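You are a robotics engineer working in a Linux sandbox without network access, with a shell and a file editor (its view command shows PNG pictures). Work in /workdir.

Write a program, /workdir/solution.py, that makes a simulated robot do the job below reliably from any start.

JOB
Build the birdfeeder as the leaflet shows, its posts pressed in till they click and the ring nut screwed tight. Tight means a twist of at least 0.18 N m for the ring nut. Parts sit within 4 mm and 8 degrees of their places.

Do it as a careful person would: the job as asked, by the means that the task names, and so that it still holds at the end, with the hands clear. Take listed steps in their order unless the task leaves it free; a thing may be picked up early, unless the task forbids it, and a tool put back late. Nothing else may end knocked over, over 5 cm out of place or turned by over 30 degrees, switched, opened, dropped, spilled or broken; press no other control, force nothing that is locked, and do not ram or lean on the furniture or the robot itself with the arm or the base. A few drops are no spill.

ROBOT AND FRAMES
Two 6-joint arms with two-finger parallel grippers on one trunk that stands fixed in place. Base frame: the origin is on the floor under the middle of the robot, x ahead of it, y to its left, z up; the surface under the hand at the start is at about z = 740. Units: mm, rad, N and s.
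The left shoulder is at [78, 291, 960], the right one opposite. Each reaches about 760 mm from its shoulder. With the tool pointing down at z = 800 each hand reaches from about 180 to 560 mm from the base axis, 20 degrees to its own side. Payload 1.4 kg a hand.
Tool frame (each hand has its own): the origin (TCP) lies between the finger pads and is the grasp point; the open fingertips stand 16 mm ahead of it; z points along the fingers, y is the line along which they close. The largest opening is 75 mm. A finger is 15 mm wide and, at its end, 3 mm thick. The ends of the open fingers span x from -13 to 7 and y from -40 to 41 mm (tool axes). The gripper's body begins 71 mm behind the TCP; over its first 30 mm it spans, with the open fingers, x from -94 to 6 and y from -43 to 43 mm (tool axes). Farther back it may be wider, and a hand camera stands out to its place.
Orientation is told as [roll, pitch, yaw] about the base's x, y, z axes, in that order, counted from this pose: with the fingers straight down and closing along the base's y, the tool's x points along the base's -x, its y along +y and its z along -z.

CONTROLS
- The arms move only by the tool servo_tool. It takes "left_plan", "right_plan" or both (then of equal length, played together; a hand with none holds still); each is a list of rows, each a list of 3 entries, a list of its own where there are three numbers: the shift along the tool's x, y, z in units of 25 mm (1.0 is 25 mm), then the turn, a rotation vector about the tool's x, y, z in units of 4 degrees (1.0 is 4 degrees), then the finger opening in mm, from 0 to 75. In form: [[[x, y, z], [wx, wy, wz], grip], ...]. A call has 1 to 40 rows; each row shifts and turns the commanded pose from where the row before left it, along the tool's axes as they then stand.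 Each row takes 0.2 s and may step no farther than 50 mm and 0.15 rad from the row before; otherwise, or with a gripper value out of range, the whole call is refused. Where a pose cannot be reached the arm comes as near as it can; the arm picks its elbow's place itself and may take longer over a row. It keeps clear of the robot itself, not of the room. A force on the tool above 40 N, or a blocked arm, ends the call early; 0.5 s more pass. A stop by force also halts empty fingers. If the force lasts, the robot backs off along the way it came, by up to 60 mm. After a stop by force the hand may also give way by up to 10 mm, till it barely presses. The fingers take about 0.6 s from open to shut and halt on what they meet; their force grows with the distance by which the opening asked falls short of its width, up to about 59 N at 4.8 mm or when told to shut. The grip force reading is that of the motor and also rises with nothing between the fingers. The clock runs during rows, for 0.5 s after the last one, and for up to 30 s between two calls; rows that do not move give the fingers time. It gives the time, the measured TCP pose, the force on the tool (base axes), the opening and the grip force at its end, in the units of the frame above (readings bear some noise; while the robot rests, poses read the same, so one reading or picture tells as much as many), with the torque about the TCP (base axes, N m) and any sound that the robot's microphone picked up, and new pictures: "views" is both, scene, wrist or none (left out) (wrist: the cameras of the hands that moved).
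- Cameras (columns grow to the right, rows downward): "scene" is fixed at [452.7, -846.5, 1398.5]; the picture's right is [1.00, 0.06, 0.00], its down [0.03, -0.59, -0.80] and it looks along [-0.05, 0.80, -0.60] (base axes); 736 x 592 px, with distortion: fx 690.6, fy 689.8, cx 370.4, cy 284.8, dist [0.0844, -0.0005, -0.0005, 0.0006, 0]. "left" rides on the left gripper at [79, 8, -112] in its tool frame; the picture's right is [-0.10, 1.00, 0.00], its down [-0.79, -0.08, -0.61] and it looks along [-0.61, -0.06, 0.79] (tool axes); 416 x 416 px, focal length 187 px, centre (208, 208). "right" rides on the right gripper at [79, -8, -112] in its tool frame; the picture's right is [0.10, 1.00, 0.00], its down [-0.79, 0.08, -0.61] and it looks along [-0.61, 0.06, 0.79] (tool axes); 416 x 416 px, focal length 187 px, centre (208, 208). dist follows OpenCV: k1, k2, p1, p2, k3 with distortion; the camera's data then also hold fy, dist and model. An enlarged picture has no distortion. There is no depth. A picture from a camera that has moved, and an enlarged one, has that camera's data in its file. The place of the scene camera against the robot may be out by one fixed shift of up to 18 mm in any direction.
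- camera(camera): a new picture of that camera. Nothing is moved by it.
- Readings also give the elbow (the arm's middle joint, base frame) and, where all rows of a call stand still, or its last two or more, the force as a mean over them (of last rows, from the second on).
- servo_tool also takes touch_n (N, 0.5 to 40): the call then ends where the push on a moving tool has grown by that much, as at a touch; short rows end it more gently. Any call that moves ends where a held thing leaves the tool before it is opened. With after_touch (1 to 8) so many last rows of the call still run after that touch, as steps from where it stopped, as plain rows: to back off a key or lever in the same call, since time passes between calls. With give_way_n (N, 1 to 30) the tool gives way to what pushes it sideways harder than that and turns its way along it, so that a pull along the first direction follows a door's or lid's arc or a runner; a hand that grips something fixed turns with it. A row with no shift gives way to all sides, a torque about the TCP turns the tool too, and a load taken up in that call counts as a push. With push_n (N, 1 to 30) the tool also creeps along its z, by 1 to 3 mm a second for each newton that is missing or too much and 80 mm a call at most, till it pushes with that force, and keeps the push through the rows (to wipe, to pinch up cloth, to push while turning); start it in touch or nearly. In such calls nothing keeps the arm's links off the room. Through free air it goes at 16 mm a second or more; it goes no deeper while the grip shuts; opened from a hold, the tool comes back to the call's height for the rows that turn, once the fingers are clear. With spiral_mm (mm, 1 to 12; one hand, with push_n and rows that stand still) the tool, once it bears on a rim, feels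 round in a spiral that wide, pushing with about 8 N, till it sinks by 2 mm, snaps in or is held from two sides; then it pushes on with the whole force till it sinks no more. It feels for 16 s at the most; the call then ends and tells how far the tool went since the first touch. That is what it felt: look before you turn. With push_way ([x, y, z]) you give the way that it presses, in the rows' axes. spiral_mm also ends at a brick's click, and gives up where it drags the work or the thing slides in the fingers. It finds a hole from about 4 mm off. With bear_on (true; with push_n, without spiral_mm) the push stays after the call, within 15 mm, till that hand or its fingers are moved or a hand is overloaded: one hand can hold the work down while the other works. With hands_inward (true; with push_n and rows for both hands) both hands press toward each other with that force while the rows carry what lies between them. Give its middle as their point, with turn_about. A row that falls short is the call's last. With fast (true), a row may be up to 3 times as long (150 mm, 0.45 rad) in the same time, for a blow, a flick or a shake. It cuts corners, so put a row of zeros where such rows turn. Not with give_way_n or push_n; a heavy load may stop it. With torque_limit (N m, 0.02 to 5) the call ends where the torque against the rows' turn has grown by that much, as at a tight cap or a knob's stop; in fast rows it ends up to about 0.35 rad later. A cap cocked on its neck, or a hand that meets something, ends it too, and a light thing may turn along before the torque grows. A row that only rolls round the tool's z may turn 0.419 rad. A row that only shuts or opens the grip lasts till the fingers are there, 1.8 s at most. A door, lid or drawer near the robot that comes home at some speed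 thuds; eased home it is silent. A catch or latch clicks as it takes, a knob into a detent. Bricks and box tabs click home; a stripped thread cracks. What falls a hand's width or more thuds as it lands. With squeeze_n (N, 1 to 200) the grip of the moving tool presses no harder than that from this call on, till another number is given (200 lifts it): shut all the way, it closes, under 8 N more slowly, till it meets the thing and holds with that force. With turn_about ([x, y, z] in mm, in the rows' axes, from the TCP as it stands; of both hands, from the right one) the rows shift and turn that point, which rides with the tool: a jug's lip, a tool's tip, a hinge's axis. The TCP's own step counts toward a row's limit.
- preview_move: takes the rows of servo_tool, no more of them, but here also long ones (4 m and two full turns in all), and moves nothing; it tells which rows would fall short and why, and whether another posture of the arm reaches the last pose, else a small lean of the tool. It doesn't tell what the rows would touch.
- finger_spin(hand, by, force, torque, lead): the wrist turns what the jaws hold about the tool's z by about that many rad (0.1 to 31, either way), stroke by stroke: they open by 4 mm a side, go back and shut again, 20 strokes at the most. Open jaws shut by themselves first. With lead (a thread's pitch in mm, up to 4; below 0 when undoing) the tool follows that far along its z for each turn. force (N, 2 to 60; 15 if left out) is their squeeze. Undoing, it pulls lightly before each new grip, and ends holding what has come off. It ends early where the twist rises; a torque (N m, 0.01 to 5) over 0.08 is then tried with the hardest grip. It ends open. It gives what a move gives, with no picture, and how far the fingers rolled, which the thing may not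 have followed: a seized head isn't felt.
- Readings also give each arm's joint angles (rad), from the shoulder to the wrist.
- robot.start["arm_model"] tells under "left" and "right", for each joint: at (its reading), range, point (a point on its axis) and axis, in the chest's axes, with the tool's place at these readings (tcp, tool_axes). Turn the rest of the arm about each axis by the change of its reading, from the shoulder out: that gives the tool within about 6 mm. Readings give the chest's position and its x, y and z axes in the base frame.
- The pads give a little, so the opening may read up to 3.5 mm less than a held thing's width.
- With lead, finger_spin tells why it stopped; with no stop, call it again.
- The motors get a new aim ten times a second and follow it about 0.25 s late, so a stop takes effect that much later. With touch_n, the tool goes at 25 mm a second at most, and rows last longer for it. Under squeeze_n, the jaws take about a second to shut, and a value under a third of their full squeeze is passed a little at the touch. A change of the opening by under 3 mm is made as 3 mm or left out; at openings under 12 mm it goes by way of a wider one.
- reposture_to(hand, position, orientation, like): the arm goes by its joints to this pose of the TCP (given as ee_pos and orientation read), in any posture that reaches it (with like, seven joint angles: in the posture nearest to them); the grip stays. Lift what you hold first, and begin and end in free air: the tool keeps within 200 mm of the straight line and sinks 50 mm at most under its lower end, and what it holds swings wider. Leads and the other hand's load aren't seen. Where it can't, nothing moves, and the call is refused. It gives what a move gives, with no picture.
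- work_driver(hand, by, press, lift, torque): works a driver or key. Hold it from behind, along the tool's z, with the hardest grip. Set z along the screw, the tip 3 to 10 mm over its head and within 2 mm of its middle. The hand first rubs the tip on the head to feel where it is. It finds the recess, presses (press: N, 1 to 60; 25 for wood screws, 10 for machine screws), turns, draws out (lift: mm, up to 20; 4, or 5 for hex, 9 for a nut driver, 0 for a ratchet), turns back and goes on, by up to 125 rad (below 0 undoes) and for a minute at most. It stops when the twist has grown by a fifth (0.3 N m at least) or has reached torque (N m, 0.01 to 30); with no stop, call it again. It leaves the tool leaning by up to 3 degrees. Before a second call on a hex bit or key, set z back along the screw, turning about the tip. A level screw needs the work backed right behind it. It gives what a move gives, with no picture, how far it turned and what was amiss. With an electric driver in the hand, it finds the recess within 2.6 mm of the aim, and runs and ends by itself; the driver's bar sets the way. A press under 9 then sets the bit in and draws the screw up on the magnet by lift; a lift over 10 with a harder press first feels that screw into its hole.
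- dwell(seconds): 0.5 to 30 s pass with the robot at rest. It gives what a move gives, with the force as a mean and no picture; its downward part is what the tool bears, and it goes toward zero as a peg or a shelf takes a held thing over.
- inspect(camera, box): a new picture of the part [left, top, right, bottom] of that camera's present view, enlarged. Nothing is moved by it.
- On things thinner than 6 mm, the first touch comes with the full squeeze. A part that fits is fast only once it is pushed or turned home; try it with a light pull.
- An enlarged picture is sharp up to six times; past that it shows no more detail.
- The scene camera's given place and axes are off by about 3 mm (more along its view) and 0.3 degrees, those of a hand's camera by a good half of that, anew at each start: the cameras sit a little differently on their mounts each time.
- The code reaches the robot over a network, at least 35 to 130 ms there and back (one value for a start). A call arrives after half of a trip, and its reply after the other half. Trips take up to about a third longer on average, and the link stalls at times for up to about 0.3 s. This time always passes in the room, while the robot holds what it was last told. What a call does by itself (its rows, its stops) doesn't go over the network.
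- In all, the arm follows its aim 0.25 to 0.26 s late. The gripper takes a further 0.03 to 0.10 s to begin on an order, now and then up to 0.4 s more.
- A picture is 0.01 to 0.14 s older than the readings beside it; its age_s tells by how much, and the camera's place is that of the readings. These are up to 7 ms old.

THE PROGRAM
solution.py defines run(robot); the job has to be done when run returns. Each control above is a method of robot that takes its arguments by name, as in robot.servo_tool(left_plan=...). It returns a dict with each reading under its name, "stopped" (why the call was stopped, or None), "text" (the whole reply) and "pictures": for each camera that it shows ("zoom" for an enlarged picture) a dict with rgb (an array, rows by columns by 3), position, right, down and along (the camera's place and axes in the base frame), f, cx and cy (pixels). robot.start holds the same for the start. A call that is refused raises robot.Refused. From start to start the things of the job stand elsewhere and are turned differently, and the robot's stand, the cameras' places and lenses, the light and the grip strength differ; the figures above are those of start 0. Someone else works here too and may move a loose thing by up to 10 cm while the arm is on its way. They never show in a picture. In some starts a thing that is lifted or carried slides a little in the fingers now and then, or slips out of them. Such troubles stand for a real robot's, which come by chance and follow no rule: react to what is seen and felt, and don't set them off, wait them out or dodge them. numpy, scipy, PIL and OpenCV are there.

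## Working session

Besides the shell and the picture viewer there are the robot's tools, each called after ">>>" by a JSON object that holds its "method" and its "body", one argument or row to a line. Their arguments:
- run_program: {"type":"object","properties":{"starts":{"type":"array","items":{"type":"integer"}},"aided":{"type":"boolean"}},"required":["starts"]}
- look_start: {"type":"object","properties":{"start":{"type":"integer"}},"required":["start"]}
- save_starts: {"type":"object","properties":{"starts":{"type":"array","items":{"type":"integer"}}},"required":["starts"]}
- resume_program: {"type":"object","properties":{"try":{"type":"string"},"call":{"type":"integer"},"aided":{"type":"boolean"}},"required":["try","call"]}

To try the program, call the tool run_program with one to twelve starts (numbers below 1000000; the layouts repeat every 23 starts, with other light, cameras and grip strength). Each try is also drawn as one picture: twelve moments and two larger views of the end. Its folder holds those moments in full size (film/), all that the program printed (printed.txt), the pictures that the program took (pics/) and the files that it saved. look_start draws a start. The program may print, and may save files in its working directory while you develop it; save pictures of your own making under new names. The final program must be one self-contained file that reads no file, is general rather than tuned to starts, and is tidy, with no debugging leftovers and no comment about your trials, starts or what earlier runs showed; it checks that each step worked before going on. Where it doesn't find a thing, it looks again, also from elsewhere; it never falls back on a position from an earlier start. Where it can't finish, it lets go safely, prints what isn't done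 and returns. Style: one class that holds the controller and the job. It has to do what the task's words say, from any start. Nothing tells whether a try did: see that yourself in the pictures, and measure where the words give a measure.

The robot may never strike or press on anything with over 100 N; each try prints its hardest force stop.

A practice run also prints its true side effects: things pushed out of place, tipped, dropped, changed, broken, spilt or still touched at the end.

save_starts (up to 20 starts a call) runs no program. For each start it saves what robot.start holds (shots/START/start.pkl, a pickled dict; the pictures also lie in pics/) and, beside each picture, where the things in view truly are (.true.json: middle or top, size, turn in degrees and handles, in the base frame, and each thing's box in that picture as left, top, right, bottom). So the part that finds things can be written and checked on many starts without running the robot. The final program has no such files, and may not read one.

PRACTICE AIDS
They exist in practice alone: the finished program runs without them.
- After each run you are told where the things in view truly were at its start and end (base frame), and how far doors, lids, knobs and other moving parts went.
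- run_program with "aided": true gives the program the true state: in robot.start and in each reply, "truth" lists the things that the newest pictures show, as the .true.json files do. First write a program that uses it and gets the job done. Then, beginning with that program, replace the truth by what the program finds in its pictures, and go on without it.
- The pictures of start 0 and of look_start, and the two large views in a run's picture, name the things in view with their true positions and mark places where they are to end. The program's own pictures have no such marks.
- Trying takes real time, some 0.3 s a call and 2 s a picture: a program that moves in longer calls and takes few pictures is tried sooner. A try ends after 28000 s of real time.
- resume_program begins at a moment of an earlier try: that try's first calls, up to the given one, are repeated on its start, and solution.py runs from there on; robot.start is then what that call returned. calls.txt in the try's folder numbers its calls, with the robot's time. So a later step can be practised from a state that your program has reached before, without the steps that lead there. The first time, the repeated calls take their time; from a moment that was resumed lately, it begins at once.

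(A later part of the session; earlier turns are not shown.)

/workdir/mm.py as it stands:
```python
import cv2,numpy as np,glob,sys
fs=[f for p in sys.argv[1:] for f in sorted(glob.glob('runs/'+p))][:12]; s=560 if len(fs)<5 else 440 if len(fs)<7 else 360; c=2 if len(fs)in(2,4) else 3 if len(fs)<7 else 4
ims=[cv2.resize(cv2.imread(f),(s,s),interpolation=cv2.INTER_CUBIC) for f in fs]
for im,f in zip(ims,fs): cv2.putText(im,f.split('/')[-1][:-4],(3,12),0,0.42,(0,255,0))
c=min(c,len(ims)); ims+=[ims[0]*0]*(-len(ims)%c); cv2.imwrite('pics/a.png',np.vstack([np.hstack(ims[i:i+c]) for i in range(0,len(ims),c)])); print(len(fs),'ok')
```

View /workdir/pics/a.png

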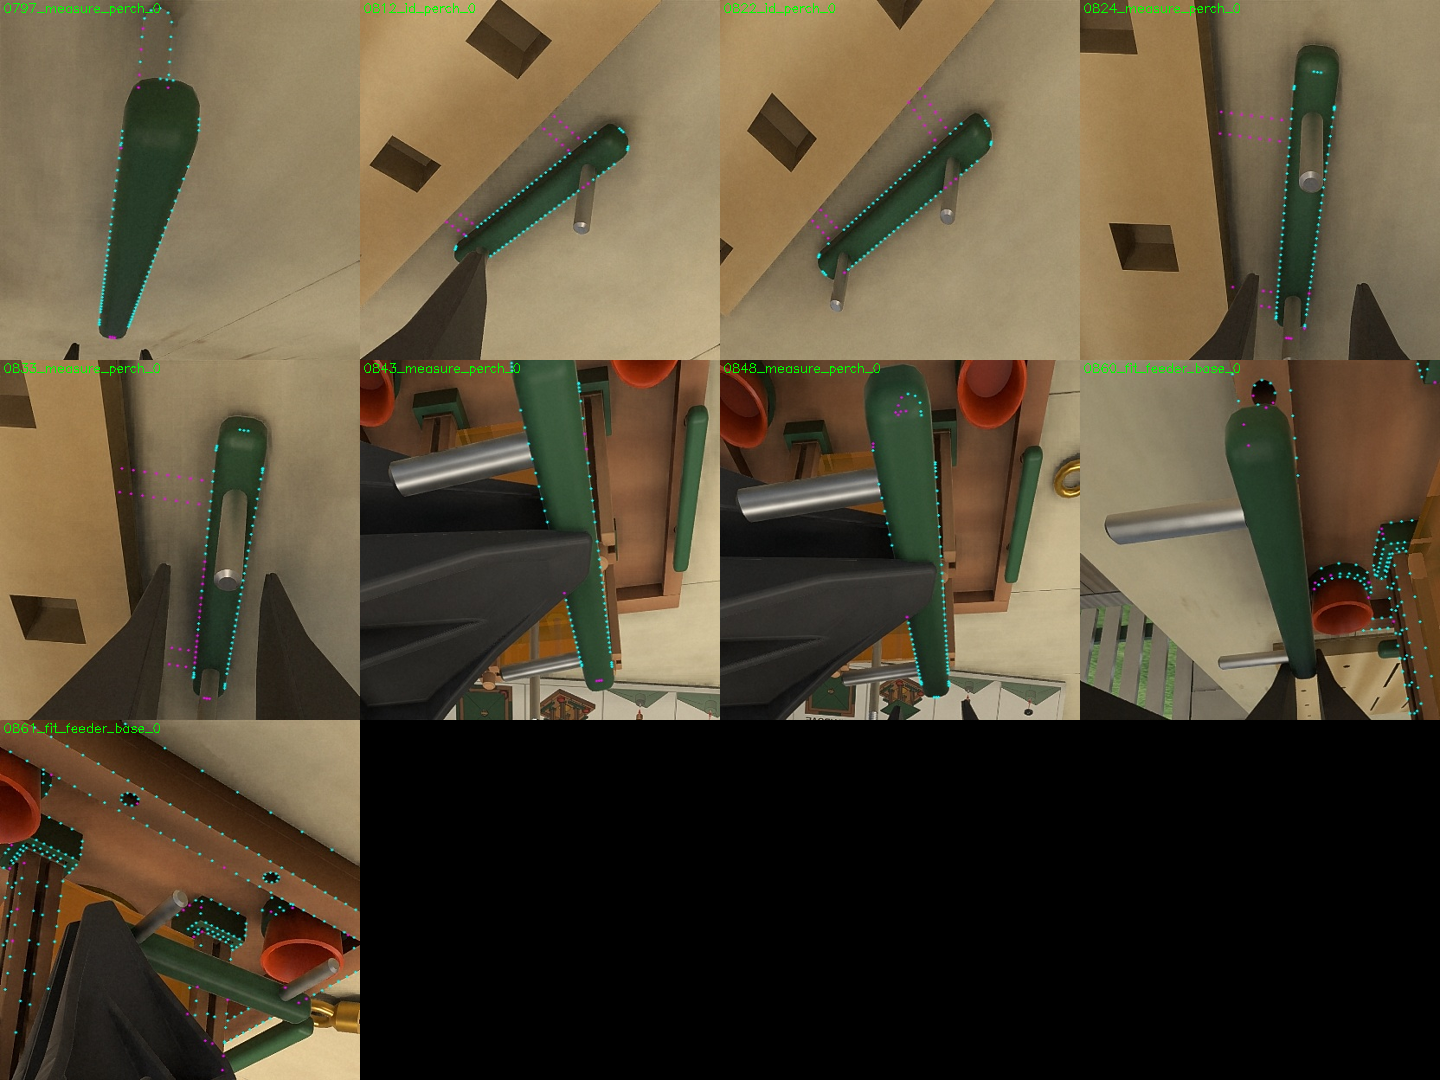

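```bash
cd /workdir; cat src/c_vision.py
```

```text
# ---------------------------------------------------------------- pictures

PICTURE = 416
INDEPENDENT_SAMPLES = 20
CLOSE, NEAR, FAR = (2.5, 2, 1.5), (6, 4, 3, 2, 2, 1.5), (12, 8, 6, 4, 3, 2, 2, 1.5)


def gradients(image):
    smooth = cv2.GaussianBlur(image.astype(np.float32), (0, 0), 0.8)
    return dict(dx=cv2.Scharr(smooth, -1, 1, 0) / 32, dy=cv2.Scharr(smooth, -1, 0, 1) / 32)


def view_of(picture, camera, balls):
    """A picture with its gradients, the camera's pose, and the hand's balls that may hide things."""
    return Record(rgb=picture['rgb'], f=picture['f'], centre=np.array([picture['cx'], picture['cy']]) - 0.5,
                  camera=camera, balls=balls[(balls[:, :3] - camera[:3, 3]) @ camera[:3, 2] > balls[:, 3] + 15],
                  **gradients(picture['rgb']))


def shadowless(view):
    """The view with gradients of hue alone."""
    return Record(**{**vars(view), **gradients(60 * np.diff(np.log(view.rgb + 12.0)))})


def pixels(view, points):
    local = carry(inv(view.camera), points)
    return local[..., :2] / np.maximum(local[..., 2:], 1e-3) * view.f + view.centre


def at_height(view, spots, height):
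    rays = np.c_[(np.atleast_2d(spots) - view.centre) / view.f, np.ones(np.size(spots) // 2)] @ view.camera[:3, :3].T
    return view.camera[:3, 3] + rays * (height - view.camera[2, 3]) / np.minimum(rays[:, 2:], -1e-3)


def outline(shape, eye):
    """Points and directions of the shape's edges and contours, as seen from eye."""
    points, along, radius, core = np.split(shape.edges, (3, 6, 7), axis=1)
    out = unit(np.cross(along, points - eye))
    out = radius * out + core * np.sign(out.round(3))
    bars = radius[:, 0] > 0
    x, y, z, r, slope, side = shape.flanks.T
    ratio = (r + slope * (eye[2] - z)) / np.maximum(np.hypot(eye[0] - x, eye[1] - y), 1e-6)
    angle = np.arctan2(eye[1] - y, eye[0] - x) + side * np.arccos(np.clip(ratio, -1, 1))
    rim = np.c_[x + r * cos(angle), y + r * sin(angle), z]
    up = unit(np.c_[slope * cos(angle), slope * sin(angle), np.ones(len(z))]) * (np.abs(ratio) < 1)[:, None]
    return np.vstack([points + out, (points - out)[bars], rim]), np.vstack([along, along[bars], up])


def hidden(shape, eye, points, grow=-0.15):
    """Which points the shape's solids hide from eye."""
    rays = points - eye
    rays[np.abs(rays) < 1e-9] = 1e-9
    middle, half = shape.blocks[:, None, :3], shape.blocks[:, None, 3:] + grow
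    a, b = (middle - half - eye) / rays, (middle + half - eye) / rays
    enter, leave = np.minimum(a, b).max(2), np.maximum(a, b).min(2)
    out = ((enter < leave) & (enter < 1) & (leave > 0)).any(0)
    for x, y, foot, top, r, slope in shape.lathes:
        a, b = (foot - grow - eye[2]) / rays[:, 2], (top + grow - eye[2]) / rays[:, 2]
        enter, leave = np.maximum(np.minimum(a, b), 0), np.minimum(np.maximum(a, b), 1)
        off, r, growth = eye[:2] - (x, y), r + grow + slope * (eye[2] - foot), slope * rays[:, 2]
        a, b = (rays[:, :2] ** 2).sum(1) - growth ** 2, rays[:, :2] @ off - r * growth
        t = np.array([enter, leave, np.clip(-b / np.where(np.abs(a) < 1e-9, 1e-9, a), enter, leave)])
        out |= (enter < leave) & (((a * t + 2 * b) * t).min(0) + off @ off < r * r)
    return out


def in_sight(view, points, obstacles):
    eye = view.camera[:3, 3]
    spots = pixels(view, points)
    seen = (spots > 3).all(1) & (spots < np.array(view.rgb.shape[1::-1]) - 4).all(1)
    seen &= (points - eye) @ view.camera[:3, 2] > 20
    rays, centres = unit(points - eye), view.balls[:, :3] - eye
    reach = np.minimum(rays @ centres.T, norm(points - eye, axis=1)[:, None])
    seen &= ((centres ** 2).sum(1) - reach * (2 * rays @ centres.T - reach) > (view.balls[:, 3] + 0.7) ** 2).all(1)
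    for shape, where in obstacles:
        back = inv(where)
        seen[seen] = ~hidden(shape, carry(back, eye), carry(back, points[seen]), 0.3)
    return seen


def samples(view, shape, where, obstacles=()):
    """The shape's visible edge points: in its own frame, in the picture, and their normals there."""
    eye = carry(inv(where), view.camera[:3, 3])
    points, along = outline(shape, eye)
    seen = ~hidden(shape, eye, points) & (norm(np.cross(along, unit(points - eye)), axis=1) > 0.2)
    seen[seen] = in_sight(view, carry(where, points[seen]), obstacles)
    points, along = points[seen], along[seen]
    spots = pixels(view, carry(where, points))
    along = unit(pixels(view, carry(where, points + 0.1 * along)) - spots)
    return points, spots, along[:, ::-1] * (-1, 1)


def edge_strength(view, spots, normals, taps=(0,)):
    """The colour gradient across edges, at several spots for each normal."""
    maps = [(spots + tap * normals[:, None, ::-1] * (1, -1)).astype(np.float32) for tap in taps]
    dx, dy = (sum(cv2.remap(d, m, None, cv2.INTER_LINEAR) for m in maps) for d in (view.dx, view.dy))
    nx, ny = normals.T.astype(np.float32)[:, :, None, None]
    return np.maximum(norm(dx * nx + dy * ny, axis=2) - norm(dx * ny - dy * nx, axis=2), 0) / len(taps)


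def nearest_edges(view, spots, normals, reach):
    """How far along its normal each spot has an edge, and a weight for it."""
    steps = np.arange(-reach - 1, reach + 1.01, 0.5)
    g = edge_strength(view, spots[:, None] + steps[:, None] * normals[:, None], normals, (-1.5, 0, 1.5))
    middle = g[:, 2:-2]
    peak = (middle >= g[:, 1:-3]) & (middle > g[:, 3:-1]) & (middle >= g[:, :-4]) & (middle >= g[:, 4:])
    score = peak * middle / (middle + 8) * np.exp(-(steps[2:-2] / reach) ** 2)
    k, rows = score.argmax(1) + 2, np.arange(len(spots))
    a, b, c = g[rows, k - 2], g[rows, k], g[rows, k + 2]
    offset = steps[k] + np.clip(0.5 * (a - c) / np.minimum(a - 2 * b + c, -1e-6), -0.5, 0.5)
    return offset, (score.max(1) > 0) * b * b / (b * b + 16)


def best_slide(view, spots, normals, reach):
    """The shift in the picture that lays the spots on edges best, and how well."""
    pick = np.linspace(0, len(spots) - 1, min(len(spots), 150)).astype(int)
    steps = np.linspace(-reach, reach, 2 * int(min(reach / 1.5, 20)) + 1)
    grid = np.stack(np.meshgrid(steps, steps), -1).reshape(-1, 2)
    g = edge_strength(view, spots[pick, None] + grid, normals[pick])
    score = (g / (g + 6)).mean(0) * np.exp(-0.15 * (grid ** 2).sum(1) / reach ** 2)
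    return grid[score.argmax()], score.max()


def fit(views, shape, start, spread, obstacles=(), search=0, anchor=None, reaches=NEAR, where=None):
    """Fits the shape's pose to the edges in the views.

    spread is how far its anchor point is expected to lie from start: mm along and degrees about
    the outer axes. The result's quality is the share of the edge points in view that were found,
    and its doubt is the covariance of a step about its pivot.
    """
    anchor = shape.middle if anchor is None else anchor
    prior = np.diag(np.r_[spread[:3], radians(spread[3:])] ** -2.0)
    where, first = start if where is None else where, carry(start, anchor)
    for reach in reaches:
        found = []
        for view in views:
            points, spots, normals = samples(view, shape, where, obstacles)
            if len(points) > 5:
                spots = spots + (best_slide(view, spots, normals, search)[0] if search else 0)
                offset, weight = nearest_edges(view, spots, normals, reach)
                found.append((view, points, spots + offset[:, None] * normals, normals, weight))
        if not found:
            return Record(pose=start, quality=0.0, count=0, seen=0, pivot=first, doubt=inv(prior))
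        for scale in (0.6 * reach + search, 0.45 * reach, 0.3 * reach, 0.3 * reach):
            pivot = carry(where, anchor)
            information, good = prior.copy(), []
            pull = -prior @ np.r_[pivot - first, turn_of(where @ inv(start))]
            for view, points, targets, normals, weight in found:
                world = carry(where, points)
                local = carry(inv(view.camera), world)
                flat = local[:, :2] / local[:, 2:]
                miss = ((targets - flat * view.f - view.centre) * normals).sum(1)
                slope = np.c_[normals, -(normals * flat).sum(1)] * view.f / local[:, 2:] @ view.camera[:3, :3].T
                slope = np.c_[slope, np.cross(world - pivot, slope)]
                trust = weight / (1 + (miss / scale) ** 2) ** 2
                trust *= min(1, INDEPENDENT_SAMPLES / (trust.sum() + 1e-9))
                information += slope.T @ (slope * trust[:, None])
                pull += slope.T @ (trust * miss)
                good += list((np.abs(miss) < 1.2) & (weight > 0.2))
            where = nudged(where, np.linalg.solve(information, pull), pivot)
        search = 0
    return Record(pose=where, quality=np.mean(good), count=sum(good), seen=len(good), pivot=pivot,
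                  doubt=inv(information))


def worth(found):
    return found.count * found.quality


def doubt_at(found, point, frame=np.eye(4)):
    """A fit's covariance for a step about a point; frame is that in which the fit was made."""
    turn = frame[:3, :3]
    change = np.block([[turn, np.cross(point - carry(frame, found.pivot), np.eye(3)) @ turn], [np.zeros((3, 3)), turn]])
    return change @ found.doubt @ change.T


def depth_doubt(view, point, spread):
    ray = np.r_[unit(point - view.camera[:3, 3]) * spread, 0, 0, 0]
    return np.outer(ray, ray)


def locate(views, shape, start, spread, obstacles, anchor, slide, enough=0.8):
    """Fits from beginnings up to slide mm to the sides, till a fit is good enough. A wide search is
    followed by a narrow one."""
    scale = views[0].f / norm(views[0].camera[:3, 3] - carry(start, anchor))
    best = fit(views, shape, start, spread, obstacles, slide * scale, anchor, FAR)
    count = int(np.clip((slide * scale / 9) ** 2, 4, 36))
    for k in range(count):
        if best.quality > enough:
            break
        step = np.r_[0, 0, 0, radians(spread[3:]) * sin(k * np.array([1.7, 2.9, 4.1]))]
        step[:2] = np.array([cos(2.4 * k), sin(2.4 * k)]) * slide * np.sqrt(k / count)
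        found = fit(views, shape, start, spread, obstacles, np.clip(slide * scale / count ** 0.5, 6, 24), anchor, FAR,
                    nudged(start, step, carry(start, anchor)))
        best = max(best, found, key=worth)
    if slide > 30 and 0.3 < best.quality <= enough:
        spread = np.multiply(spread, (1, 1, 1, 1, 1, 0.5))
        return max(best, locate(views, shape, best.pose, spread, obstacles, anchor, 20, enough), key=worth)
    return best


CALIBRATION_SPREAD = np.r_[[12] * 3, [0.7] * 2, 0.8, 1, 1, [2.5] * 3, 0.1, 0.15, 0.5, [0.4] * 3, radians([0.2] * 3)]


def level(where):
    return shift(*where[:2, 3], TABLE) @ about(2, yaw_of(where))


def calibration(side, mount, sightings, datum=None):
    """The arm model and camera mount that explain the sightings, and each sighting's miss in mm.

    A sighting holds the joint readings, the pose of a landmark on the table as the camera saw it
    there, the landmark's number, and how many mm it may be out. datum is the first landmark's pose, if known.
    """
    reads, seen, marks, spreads = (np.array(column) for column in zip(*sightings))
    marks = np.unique(marks, return_inverse=True)[1]
    as_read = links(arm_model(side), reads)[3]
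    first = (as_read @ mount @ seen)[np.unique(marks, return_index=True)[1]]

    def unpacked(values):
        return arm_model(side, values), nudged(mount, values[14:20], np.zeros(3))

    def misses(values):
        model, camera = unpacked(values)
        x, y, yaw = values[20:].reshape(-1, 3)[marks].T
        tools, where = links(model, reads)[3], shift(x, y, TABLE) @ about(2, yaw)
        error = where @ inv(tools @ camera @ seen)
        middle = (tools[..., 3] + where[..., 3])[..., None] / 2
        return np.c_[(error @ middle - middle)[:, :3, 0], turn_of(error) * 200], (tools - as_read)[:, :3, 3].mean(0)

    def costs(values):
        miss, drift = misses(values)
        tie = [] if datum is None else gap(datum, shift(*values[20:22]) @ about(2, values[22]))[[0, 1, 5]] * (2, 2, 400)
        return np.r_[(miss / spreads[:, None]).ravel(), drift / 4, tie, values[:20] / CALIBRATION_SPREAD]

    start = np.r_[np.zeros(20), np.ravel([(*where[:2, 3], yaw_of(where)) for where in first])]
    values = least_squares(costs, start, method='lm').x
    return *unpacked(values), np.abs(misses(values)[0]).max(1)


def tints(view):
    """Per pixel: the logarithms of red over green, green over blue, and green; and whether the table may show."""
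    size = len(view.rgb)
    x, y, _ = at_height(view, np.indices((size, size))[::-1].reshape(2, -1).T, TABLE).T.reshape(3, size, size)
    free = np.ones((size, size), np.uint8)
    depth = (view.balls[:, :3] - view.camera[:3, 3]) @ view.camera[:3, 2]
    for spot, radius, far in zip(pixels(view, view.balls[:, :3]), view.balls[:, 3], depth):
        cv2.circle(free, tuple(int(c) for c in spot), int(1.15 * (radius + 3) * view.f / far), 0, -1)
    red, green, blue = np.moveaxis(np.log(cv2.GaussianBlur(view.rgb.astype(np.float32), (0, 0), 0.7) + 6), 2, 0)
    return np.dstack([red - green, green - blue, green]), (free > 0) & (x > 100) & (x < 950) & (np.abs(y) < 750)


def table_tint(view):
    tint, free = tints(view)
    table = tint[free & (tint[..., 2] > np.median(tint[free, 2]) - 0.3) & (view.rgb.max(2) < 246)]
    return np.median(table[table[:, 1] <= np.percentile(table[:, 1], 70), :2], axis=0)


def colours(view, table):
    """Masks of the parts' colours, judged against the table's tint, and of where the table may show."""
    tint, free = tints(view)
    a, b, green = np.moveaxis(tint - (*table, 0), 2, 0)
    a = a + 0.13 * (view.rgb[..., 0] > 245)
    width = int(60 * view.f / max(view.camera[2, 3] - TABLE, 100)) | 1
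    shade = green - cv2.morphologyEx(green, cv2.MORPH_CLOSE, np.ones((width, width), np.uint8))
    verdant, wood = a < -0.15, (a > 0.18) & (a < 0.55) & (b > 0.05) & (b < 0.55)
    amber = (a > 0.2) & (a < 0.7) & (b > 0.3)
    masks = dict(base=wood | verdant | amber, frame=wood, post=wood, pane=amber, rack=wood | amber, roof=verdant,
                 perch=verdant, cup=binary_fill_holes(a > 0.48),
                 cone=(b > 0.45) & (a > -0.05) & (a < 0.33) & (b > 2.5 * a),
                 nut=(a > -0.08) & (a < 0.45) & (b > 1.2 * a) & (b - 0.3 * shade > 0.22) & (b > 0.03),
                 washer=(shade < -0.5) & (np.abs(a) < 0.18) & (b < 0.08))
    return {kind: mask & free for kind, mask in masks.items()}, free


def silhouette(view, solids, where, border):
    """The outline of the solids filled in, with a margin round it, and its corner in the picture."""
    polygons = [pixels(view, carry(where, corners)).clip(-400, 800) for corners in solids]
    every = np.vstack(polygons)
    corner = np.floor(every.min(0)).astype(int) - border
    canvas = np.zeros((np.ceil(every.max(0)).astype(int) + border + 1 - corner)[::-1], np.uint8)
    for polygon in polygons:
        cv2.fillConvexPoly(canvas, cv2.convexHull(np.round((polygon - corner) * 8).astype(np.int32)), 1, 8, 3)
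    return canvas, corner


def likeness(view, mask, free, solids, where, reach):
    """Slides the solids' silhouette over the mask. Returns the best score and the pose there."""
    inside, corner = silhouette(view, solids, where, 6)
    around = cv2.dilate(inside, np.ones((11, 11), np.uint8)) - cv2.dilate(inside, np.ones((3, 3), np.uint8))
    size = (inside.shape[1] + 2 * reach, inside.shape[0] + 2 * reach)
    cut = np.array([[1, 0, reach - corner[0]], [0, 1, reach - corner[1]]], float)
    mask, free = (cv2.warpAffine(image, cut, size) for image in (mask, free))
    inside, around = (np.float32(image / max(image.sum(), 1)) for image in (inside, around))
    score = (cv2.matchTemplate(mask, 1.3 * inside - around, cv2.TM_CCORR)
             - 0.3 * cv2.matchTemplate(free, inside, cv2.TM_CCORR))
    _, best, _, spot = cv2.minMaxLoc(score)
    middle = carry(where, np.vstack(solids).mean(0))
    return best, shift(*(at_height(view, pixels(view, middle) + spot - reach, middle[2])[0] - middle)) @ where


def guesses(view, mask, free, solids, attitudes):
    """For each patch of the mask, the poses on the table that would explain it, the best first."""
    corners = np.vstack(solids)
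    size = np.ptp(corners, axis=0).max()
    count, _, stats, centres = cv2.connectedComponentsWithStats(
        cv2.morphologyEx(mask.astype(np.uint8), cv2.MORPH_CLOSE, np.ones((3, 3), np.uint8)))
    out = []
    for (_, _, width, height, area), centre in zip(stats[1:], centres[1:]):
        scale = view.f / ((at_height(view, centre, TABLE)[0] - view.camera[:3, 3]) @ view.camera[:3, 2])
        if area < 12 or not 0.5 < max(width, height) / (size * scale) < 5:
            continue
        shrink = min(1.0, 48 / (size * scale))
        small = Record(camera=view.camera, f=view.f * shrink, centre=(view.centre + 0.5) * shrink - 0.5)
        images = [cv2.resize(np.float32(image), None, fx=shrink, fy=shrink, interpolation=cv2.INTER_AREA)
                  for image in (mask, free)]
        options = []
        for family in attitudes:
            tries = []
            for attitude in family:
                middle = carry(attitude, corners.mean(0)) + (0, 0, TABLE)
                where = shift(*(at_height(view, centre, middle[2])[0] - middle)) @ shift(z=TABLE) @ attitude
                for reach in (int(max(width, height) * shrink / 2) + 4, 5, 2):
                    score, where = likeness(small, *images, solids, where, reach)
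                tries.append(Record(score=score, pose=where))
            options.append(max(tries, key=lambda option: option.score))
        out.append(sorted(options, key=lambda option: -option.score))
    return sorted(out, key=lambda options: -options[0].score)
```

```bash
cd /workdir; grep -n "RAISED\|left the tool" runs/062_start13/log.txt | grep -v install | cut -c1-160 | head -30; grep "install cup\|install perch" runs/062_start13/log.txt | head; cat runs/062_start13/printed.txt | head -20
```

```text
621:[476 735s 1331w] measure_load RAISED the feeder is not where it had been
622:[476 735s 1331w] enter RAISED the feeder is not where it had been
644:[488 798s 1508w] line_up RAISED the cup has swung in the hand
645:[488 798s 1508w] line_up RAISED the cup has swung in the hand
667:[499 819s 1548w] line_up RAISED the cup has swung in the hand
668:[499 819s 1548w] line_up RAISED the cup has swung in the hand
755:[553 951s 1853w] confirm RAISED the cup does not sit well
1321:[935 1448s 2827w] enter RAISED the washer does not go in
1491:[1044 1548s 3123w] enter RAISED the washer does not go in
[436 672s 1164w] install cup
[479 742s 1337w] install cup
[490 798s 1513w] install cup
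[501 819s 1550w] install cup
[555 951s 1856w] install cup
[600 1035s 1997w] install cup
[628 1077s 2066w] install perch
[658 1123s 2138w] install perch
[692 1170s 2222w] install perch
[722 1207s 2287w] install perch
Setback: the feeder is not where it had been.
Setback: the cup has swung in the hand.
Setback: the cup has swung in the hand.
Setback: the cup does not sit well.
Setback: the washer does not go in.
Setback: the washer does not go in.
Not done: a cup may not sit well in its place.
```

```bash
cd /workdir; awk -F'[][ ]' '$2>=436 && $2<=602' runs/062_start13/log.txt | grep -v "measure_load $\|CHECKPOINT\|  -> None\|line_up $" | sed 's/ [0-9]*w\]/]/' | cut -c1-170 | grep -v "fit_feeder base q0.[89]" | head -150
```

```text
[436 672s]   fit confirm pane q1.00 35 [-0.01  0.   -0.19  0.01 -0.01  0.03]
[436 672s]   fit confirm pane q1.00 32 [ 0.81 -0.4  -4.5  -0.46 -0.6   0.05]
[436 672s] install cup
[436 672s] search ['base', 'rack', 'cup'] 
[436 672s] plan   cup
[436 672s]   plan left v8.6 [431.08 282.18] -90/35/0 -> [-79. -79.] -39/35/0 rel 0.0 grip [ 0.01  3.36 33.09]
[436 672s] plan   cup
[436 672s]   plan left v8.3 [431.08 282.18] 0/0/0 -> [ 79. -79.] -114/0/0 rel 0.0 grip [ 0.64  0.1  35.  ]
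[436 672s] take 
[437 680s] grasp 
[439 684s]   fit measure cup q0.97 85 [-0.51 -0.19 -0.41 -0.5   0.22  0.01]
[442 686s]   fit measure cup q0.92 81 [-0.33  0.46 -0.13 -0.12  0.35 -0.  ]
[445 690s]   held 37.0 [-0.05  0.   -0.33 -0.   -0.   -0.  ]
[449 701s] watch  
[451 706s]   eye [-111.09 -293.48  209.38] 106/37/0
[452 706s]   fit fit_feeder base q0.66 55 [-0.5  -0.56 -1.52 -0.08  0.23 -0.09]
[453 706s]   seen None [-1.39 -2.22 37.08] rot [-0.16 -0.7   0.37] F [-1.9, 2.2, 0.3] lag [ 2.81 -0.82 -0.69] w 37.0
[454 712s]     step<line_up [-0.16  1.18 16.99] rot [ 0.12  0.35 -0.39] F [-3.4, 4.8, 0.5] lag [ 1.42 -1.03 -1.22] w 37.0
[455 712s]   fit fit_feeder base q0.69 38 [ 0.22 -0.67 -0.35  0.07  0.01 -0.13]
[456 712s]   seen None [-4.1   1.25 14.86] rot [ 0.78 -0.13 -0.18] F [-3.4, 4.8, 0.5] lag [ 2.93 -1.3  -1.25] w 37.0
[456 712s]   offset [-4.1   1.25 14.86]
[456 712s] enter 
[457 714s]     step<enter [0.57 2.77 9.85] rot [ 0.2  -0.04 -0.3 ] F [1.2, -2.0, 0.4] lag [ 0.15 -0.93 -0.99] w 37.0
[458 714s]   fit fit_feeder base q0.72 26 [-0.29 -0.78  2.05  0.05 -0.    0.07]
[459 714s]   seen None [-1.85  2.44  8.54] rot [ 0.21  0.14 -0.35] F [1.2, -2.0, 0.4] lag [ 1.61 -0.69 -1.13] w 37.0
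[460 717s]     step<enter [-0.34  2.47 10.75] rot [ 0.03  0.04 -0.14] F [-0.9, 2.9, 1.0] lag [-0.4  -0.93 -2.07] w 37.0
[461 717s]   fit fit_feeder base q0.73 30 [-0.51  0.91  0.16  0.01 -0.12  0.15]
[462 717s]   seen None [-0.71  1.73 11.15] rot [-0.21  0.26 -0.23] F [-0.9, 2.9, 1.0] lag [ 1.03 -1.18 -2.19] w 37.0
[463 719s]     step<enter [-0.67  1.49 11.46] rot [ 0.05  0.05 -0.01] F [-0.8, 1.9, 2.8] lag [-0.08 -1.8  -3.32] w 37.0
[464 719s]   fit fit_feeder base q0.66 31 [-0.77 -0.81 -1.38  0.01 -0.08 -0.05]
[465 719s]   seen None [-0.8   0.73 11.23] rot [-2.54  0.44  0.09] F [-0.8, 1.9, 2.8] lag [ 1.65 -1.95 -3.44] w 37.0
[466 722s]     step<enter [-0.02  1.72 11.56] rot [-0.47 -0.26 -0.25] F [0.6, 0.3, 4.7] lag [ 0.25 -1.93 -4.79] w 37.0
[467 722s]   fit fit_feeder base q0.56 37 [ 0.51  0.29 -0.49 -0.02 -0.    0.01]
[468 722s]   seen None [ 3.93 -2.58 12.68] rot [-8.1   3.   -0.19] F [0.6, 0.3, 4.7] lag [ 1.77 -2.11 -4.74] w 37.0
[469 724s]     glide<step [ 3.67 -0.31 18.65] rot [-1.96  1.08 -0.29] F [-2.2, 5.1, 0.3] lag [ 0.66  0.69 -1.51] w 37.0
[470 725s]     step<enter [-0.56  1.24  9.61] rot [-0.8   0.75 -0.04] F [0.0, 1.9, 3.4] lag [-0.14 -2.81 -4.21] w 36.6
[472 725s]   seen None [16.05 -9.24 12.38] rot [-28.82  11.93   1.01] F [0.0, 1.9, 3.4] lag [ 1.46 -3.19 -4.14] w 36.6
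[473 733s]     glide<step [ 5.94 -1.63 12.95] rot [-6.9   3.35  1.36] F [-3.2, 8.0, 0.8] lag [ 0.84 -0.85  1.11] w 36.6
[474 735s]     step<enter [ 2.19 -0.04  8.05] rot [-5.14  2.93  1.25] F [-6.8, 12.0, 6.3] lag [ 0.04 -3.65 -5.79] w 36.6
[475 735s]   fit fit_feeder base q0.79 66 [-0.69 -0.01  0.6   0.01  0.01  0.  ]
[476 735s]   fit fit_feeder base q0.00 0 [0. 0. 0. 0. 0. 0.]
[476 735s]   fit fit_feeder base q0.00 0 [0. 0. 0. 0. 0. 0.]
[476 735s] measure_load RAISED the feeder is not where it had been
[476 735s] enter RAISED the feeder is not where it had been
[476 735s] install RAISED the feeder is not where it had been
[478 735s] TROUBLE the feeder is not where it had been []
[479 735s]    reply {'left hand out of reach, approached as far as the arm can': 'row 3 (row 3: joint 4 at its end (1 is at the shoulder); short by 8.0 mm and 0.0 rad)'} 
[479 742s]     glide<reach [ 0.67 -0.62 16.82] rot [-5.76  2.8   1.46] F [3.3, -5.1, -1.3] lag [0. 0. 0.] w 36.6
[479 742s] install cup
[479 742s] find_base right
[481 778s]   fit find_base base q0.80 712 [ 3.39  0.59 -0.16  0.16 -0.09 -0.06]
[481 778s] redirect   cup
[481 778s]   -> True
[484 794s] watch  
[486 798s]   eye [  42.81 -372.79  244.52] 59/38/0
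[488 798s]   fit fit_feeder base q0.77 177 [ 0.02 -0.13  0.11 -0.01 -0.02  0.01]
[488 798s]   seen None [ 4.34 -2.14 39.56] rot [-10.25   9.4    0.03] F [0.4, 1.9, 1.5] lag [2.28 0.23 1.04] w 36.6
[488 798s] line_up RAISED the cup has swung in the hand
[488 798s] line_up RAISED the cup has swung in the hand
[488 798s] install RAISED the cup has swung in the hand
[490 798s] TROUBLE the cup has swung in the hand []
[490 798s] install cup
[490 798s] find_base right
[492 808s]   fit find_base base q0.82 785 [ 0.75  1.42 -0.48  0.15 -0.02  0.34]
[492 808s] redirect   cup
[492 808s]   -> False
[492 808s] redirect  
[492 808s]   -> False
[495 816s] watch  
[497 819s]   eye [ -86.4  -363.65  296.5 ] 39/37/0
[499 819s]   seen None [-5.91  2.87 51.96] rot [1.16 1.29 0.41] F [-0.4, 1.6, 1.4] lag [1.16 0.59 1.84] w 36.6
[499 819s] line_up RAISED the cup has swung in the hand
[499 819s] line_up RAISED the cup has swung in the hand
[499 819s] install RAISED the cup has swung in the hand
[501 819s] TROUBLE the cup has swung in the hand []
[501 819s] install cup
[501 819s] find_base right
[503 825s]   fit find_base base q0.82 800 [ 1.89  0.21 -0.55  0.15 -0.    0.19]
[503 825s] redirect   cup
[503 825s]   -> True
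[506 837s] watch  
[508 840s]   eye [-164.06 -333.13  246.66] 26/37/0
[510 840s]   seen None [ 4.11  3.48 38.52] rot [-7.39 -6.58  0.43] F [-2.1, 3.5, 0.9] lag [ 0.63  1.   -2.39] w 36.5
[511 850s]     glide<step [-0.02 -0.07 23.66] rot [ 0.    0.42 -0.03] F [-4.4, 4.2, 0.6] lag [-0.04  1.36 -1.46] w 36.5
[512 851s]     step<line_up [-0.78 -0.54 16.5 ] rot [0.17 0.6  0.05] F [-0.5, -0.3, 1.6] lag [ 0.46  0.86 -2.26] w 36.5
[514 851s]   seen None [ 4.89 -2.08  5.95] rot [-3.37  2.14 -0.1 ] F [-0.5, -0.3, 1.6] lag [ 1.11  1.13 -2.64] w 36.5
[514 851s]   offset [ 4.89 -2.08  5.95]
[514 851s] enter 
[515 860s]     step<enter [2.3  0.65 9.01] rot [-0.62  0.49 -0.67] F [-1.5, 1.5, -0.1] lag [-0.18  2.89 -1.56] w 36.5
[517 860s]   seen None [2.47 0.08 9.08] rot [-1.39  0.13 -0.55] F [-1.5, 1.5, -0.1] lag [ 0.55  3.37 -1.54] w 36.5
[518 870s]     step<enter [-1.91 -0.02 10.4 ] rot [ 0.24  0.19 -0.04] F [-2.2, 4.5, 0.2] lag [ 0.73  1.32 -1.96] w 36.5
[519 870s]   fit fit_feeder base q0.78 69 [ 0.2   0.34 -0.06  0.03 -0.04 -0.  ]
[520 870s]   seen None [-5.11 -0.23 20.98] rot [ 3.23 -1.08 -0.03] F [-2.2, 4.5, 0.2] lag [ 1.61  1.75 -1.98] w 36.5
[521 877s]     step<enter [-0.92  1.78 12.24] rot [ 0.82 -0.47  0.3 ] F [-0.3, -0.4, 1.8] lag [-0.09  1.77 -2.03] w 36.5
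[523 877s]   seen None [2.53 1.08 7.93] rot [-2.62 -2.9   0.04] F [-0.3, -0.4, 1.8] lag [ 0.8   2.12 -2.25] w 36.5
[524 887s]     step<enter [0.45 1.34 9.47] rot [-0.51 -0.78 -0.08] F [0.0, -1.0, 0.0] lag [ 0.01  1.74 -2.08] w 36.5
[526 887s]   seen None [-3.37 -0.77 14.65] rot [ 8.07  3.34 -0.23] F [0.0, -1.0, 0.0] lag [ 0.72  2.21 -2.19] w 36.5
[527 895s]     glide<step [-0.34  1.08 20.13] rot [2.17 1.03 0.  ] F [4.2, -4.2, -1.0] lag [0.   1.62 0.51] w 36.5
[528 897s]     step<enter [-0.92  1.47 10.73] rot [ 1.92  0.88 -0.01] F [0.0, -0.5, 1.7] lag [-0.2   1.02 -2.09] w 36.5
[530 897s]   seen None [ 4.51 -0.01  6.71] rot [-5.61  0.   -0.15] F [0.0, -0.5, 1.7] lag [ 0.58  1.09 -2.68] w 36.5
[531 903s]     step<enter [ 1.95 -0.08  8.65] rot [-1.66  0.39 -0.24] F [-0.1, 0.3, -0.1] lag [ 0.35  1.7  -2.06] w 36.5
[533 903s]   seen None [1.23 0.59 9.39] rot [-2.82 -0.09  0.09] F [-0.1, 0.3, -0.1] lag [ 1.37  1.8  -2.24] w 36.5
[534 913s]     step<enter [-0.26  0.7   9.31] rot [-0.41  0.11 -0.22] F [1.5, -0.9, 1.5] lag [ 0.76  1.35 -1.58] w 36.5
[536 913s]   seen None [-1.4   1.44 12.53] rot [-0.98 -3.29 -0.09] F [1.5, -0.9, 1.5] lag [ 1.78  1.71 -1.24] w 36.5
[537 922s]     step<enter [-0.23  2.14 11.87] rot [-0.02 -0.95  0.21] F [-0.3, -0.5, 1.5] lag [ 0.11  1.62 -2.55] w 36.5
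[539 922s]   seen None [ 0.38 -0.27  7.99] rot [2.6  0.74 0.03] F [-0.3, -0.5, 1.5] lag [ 0.84  2.02 -2.2 ] w 36.5
[540 927s]     glide<enter [-4.05 -1.32  3.  ] rot [ 3.41  1.22 -0.08] F [1.6, -2.1, 0.9] lag [ 2.11 -1.68 -4.44] w 36.5
[540 927s] let_go 
[543 930s] confirm 
[544 930s]   fit confirm cup q0.54 30 [ 0.11  3.   -0.31 -0.16  0.15 -0.  ]
[544 930s]   fit confirm cup q0.74 59 [-2.48  5.18  4.65  0.71  6.57 -0.01]
[545 930s]   fit confirm cup q0.27 16 [ 0.26 -2.09 -2.96 -0.01 -0.14  0.  ]
[545 930s]   fit confirm cup q0.38 24 [-0.49 -3.7  -3.1   4.48 -0.22 -0.02]
[549 940s]   fit confirm cup q0.50 36 [ 0.29 -1.08  0.35  0.42 -0.28  0.  ]
[549 940s]   fit confirm cup q0.49 40 [-5.61  2.81  8.88  6.64  1.46 -0.25]
[553 951s]   fit confirm cup q0.38 27 [ 1.84  0.84  0.07 -0.04  0.01  0.  ]
[553 951s]   fit confirm cup q0.49 34 [0.89 1.18 0.68 9.22 8.05 0.04]
[553 951s] plan   cup
[553 951s]   plan left v12.3 [342.2    6.42] -146/-11/0 -> [ 79. -79.] -161/-17/4 rel 0.0 grip [-0.57 -2.61 32.67]
[553 951s] confirm RAISED the cup does not sit well
[553 951s] install RAISED the cup does not sit well
[555 951s] TROUBLE the cup does not sit well []
[555 951s] install cup
[555 951s] find_base left
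[557 957s]   fit find_base base q0.78 887 [ 1.58 -2.34  0.01  0.06 -0.17 -0.18]
[557 957s] search ['base', 'rack', 'cup'] 
[557 957s] plan   cup
[557 957s]   plan left v14.8 [342.2    6.42] 33/35/0 -> [-79. -79.] -54/40/-3 rel 0.0 grip [-0.8  -5.92 35.6 ]
[557 957s] plan   cup
[557 957s]   plan left v14.8 [342.2    6.42] -101/-11/0 -> [ 79. -79.] -159/-13/6 rel 0.0 grip [ 0.92 -2.69 35.79]
[557 957s] take 
[558 964s] grasp 
[560 968s]   fit measure cup q0.51 43 [ 0.77  0.13  0.78  3.09 -1.74 -0.54]
[563 972s]   fit measure cup q0.54 45 [ 0.36  0.06  1.    2.52  0.26 -0.42]
[565 975s]   fit measure cup q0.51 41 [ 1.97 -1.81  1.1   1.63  0.04 -0.27]
[569 982s]   held 37.9 [ 0.85  0.   -0.91 -0.    0.    0.  ]
[570 983s]     glide<take [-7.66 -2.03 19.26] rot [ 3.67  5.89 57.55] F [0.1, -0.8, -1.9] lag [-0.57  0.31  2.46] w 37.9
[571 984s]     glide<reach [-7.53 -1.29 68.78] rot [ 3.67  5.89 57.55] F [-0.6, 0.1, -2.2] lag [-0.5  -0.46  1.81] w 37.9
[573 989s] watch  
[575 992s]   eye [ -70.92 -402.56  177.98] 45/49/0
[577 992s]   seen None [-1.26 -9.72 25.35] rot [2.15 3.6  0.24] F [1.0, -2.4, -1.1] lag [ 2.69 -2.02  2.06] w 37.9
[578 999s]     step<line_up [ 1.93  1.23 16.63] rot [ 0.06  0.06 -0.27] F [1.8, -3.9, -2.5] lag [ 1.24 -0.26  1.97] w 37.9
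[580 999s]   seen None [ 3.5   0.07 18.91] rot [-2.37 -1.41 -0.34] F [1.8, -3.9, -2.5] lag [ 3.02 -1.65  2.27] w 37.9
[580 999s]   offset [ 3.5   0.07 18.91]
[580 999s] enter 
[581 1002s]     step<enter [ 4.08  2.81 12.42] rot [-0.39 -0.39 -0.2 ] F [-1.1, 0.6, 0.0] lag [ 0.04  1.77 -0.22] w 37.9
[583 1002s]   seen None [ 2.57  0.67 12.01] rot [ 0.09  0.13 -0.11] F [-1.1, 0.6, 0.0] lag [1.58 0.99 0.18] w 37.9
[584 1004s]     step<enter [ 0.93  0.84 11.03] rot [ 0.42  0.32 -0.12] F [-0.2, 0.0, 2.4] lag [ 0.61  1.57 -0.38] w 37.9
[585 1004s]   fit fit_feeder base q0.79 56 [-0.43 -0.15 -0.41  0.02  0.03  0.04]
[586 1004s]   seen None [-0.07 -0.1  11.47] rot [ 0.24 -0.29 -0.13] F [-0.2, 0.0, 2.4] lag [ 2.34  0.81 -0.2 ] w 37.9
```

```bash
cd /workdir; python3 mm.py '062_start13/v/045[2589]*jpg' '062_start13/v/046[1247]*jpg' '062_start13/v/0468*jpg' '062_start13/v/0471*jpg' '062_start13/v/0544*_0.jpg'; awk -F'[][ ]' '$2>=586 && $2<=628' runs/062_start13/log.txt | grep -v "measure_load $\|CHECKPOINT\|  -> None\|line_up $" | sed 's/ [0-9]*w\]/]/' | cut -c1-170 | grep -v "fit_feeder base q0.[89]" | head -60
```

```text
11 ok
[586 1004s]   seen None [-0.07 -0.1  11.47] rot [ 0.24 -0.29 -0.13] F [-0.2, 0.0, 2.4] lag [ 2.34  0.81 -0.2 ] w 37.9
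[587 1010s]     glide<enter [-0.97  1.72  1.  ] rot [ 0.56 -0.5  -0.08] F [0.7, 0.1, 1.1] lag [ 0.81  0.07 -0.55] w 37.9
[587 1010s] let_go 
[590 1013s] confirm 
[591 1013s]   fit confirm cup q0.50 28 [ 0.56 -0.54 -1.31  0.17 -0.09  0.  ]
[591 1013s]   fit confirm cup q0.64 45 [-3.49  8.69 -6.09  7.53  1.24  0.09]
[592 1013s]   fit confirm cup q0.27 16 [-0.59  1.63  4.3   0.21  0.13 -0.  ]
[592 1013s]   fit confirm cup q0.50 29 [-1.99 -0.85  5.93 -4.29  4.2  -0.07]
[596 1022s]   fit confirm cup q0.51 36 [ 0.69  1.22 -0.98 -0.12 -0.05  0.  ]
[596 1022s]   fit confirm cup q0.68 45 [ 0.91  3.83 -5.74 -0.13 -1.74 -0.01]
[600 1035s]   fit confirm cup q0.26 17 [-1.75 -0.37 -1.46 -0.15 -0.07  0.  ]
[600 1035s]   fit confirm cup q0.39 26 [ -0.12   0.1   -0.89   7.69 -10.34  -0.05]
[600 1035s] plan   cup
[600 1035s]   no plan
[600 1035s] install cup
[600 1035s] search ['base', 'rack', 'cup'] 
[600 1035s] plan   cup
[600 1035s]   plan left v8.2 [205.08  59.07] -30/-11/0 -> [-79. -79.] 65/-11/0 rel 0.0 grip [ 2.04 -1.28 35.9 ]
[600 1035s] take 
[601 1041s] grasp 
[603 1045s]   fit measure cup q0.94 60 [ 0.14  1.72 -0.36  0.61  0.17 -0.03]
[606 1048s]   fit measure cup q0.95 81 [ 0.61  0.54 -0.63  0.28  0.26 -0.01]
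[609 1051s]   held 36.6 [ 0.63  0.    0.31  0.    0.   -0.  ]
[613 1061s] watch  
[615 1066s]   eye [ -19.99 -286.87  131.35] 119/49/0
[617 1066s]   seen None [-2.62  0.02 35.09] rot [ 0.7  -0.29 -0.5 ] F [0.1, 0.6, 1.3] lag [ 0.79 -1.46  0.77] w 36.6
[618 1072s]     step<line_up [ 0.79  1.21 17.7 ] rot [ 0.01 -0.18  0.16] F [-0.2, -0.5, 1.1] lag [-0.36 -0.8  -0.34] w 36.6
[620 1072s]   seen None [ 0.19  0.97 18.12] rot [ 0.35 -0.05  0.13] F [-0.2, -0.5, 1.1] lag [-0.54 -2.26 -0.28] w 36.6
[620 1072s]   offset [ 0.19  0.97 18.12]
[620 1072s] enter 
[621 1073s]     step<enter [ 1.14 -0.53  9.52] rot [0.29 0.03 0.16] F [0.4, -0.7, 1.3] lag [-0.16 -0.83  0.29] w 36.6
[623 1073s]   seen None [-0.15 -0.26  9.4 ] rot [0.34 0.03 0.17] F [0.4, -0.7, 1.3] lag [-0.35 -2.08  0.48] w 36.6
[624 1074s]     glide<enter [ 1.45 -0.69  0.78] rot [-0.22  0.21  0.32] F [-1.3, 0.5, 1.0] lag [-0.16 -0.73  0.39] w 36.6
[624 1074s] let_go 
[627 1077s] confirm 
[628 1077s]   fit confirm cup q0.95 53 [-0.04  0.01 -0.22  0.    0.05 -0.  ]
[628 1077s]   fit confirm cup q0.93 52 [-0.07  0.07 -0.28  0.13  0.15 -0.  ]
[628 1077s] install perch
[628 1077s] search ['base', 'rack', 'perch'] 
[628 1077s] plan   perch
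[628 1077s]   plan left v11.2 [360.68 -76.54] 8/24/0 -> [  0. 107.] -83/24/0 rel 0.0 grip [-2.69  0.03 45.46]
[628 1077s] plan   perch
[628 1077s]   plan left v12.4 [360.68 -76.54] 8/24/0 -> [-107.    0.] 6/23/0 rel 0.0 grip [-2.69  0.03 45.46]
[628 1077s] plan   perch
[628 1077s]   plan right v12.9 [360.68 -76.54] 8/24/0 -> [  -0. -107.] 96/23/0 rel 0.0 grip [-2.69  0.03 45.46]
[628 1077s] plan   perch
[628 1077s]   plan right v12.4 [ 461.65 -448.54] -29/24/0 -> [107.  -0.] 6/23/0 rel 0.0 grip [ 2.68  0.12 45.46]
[628 1077s] take 
```

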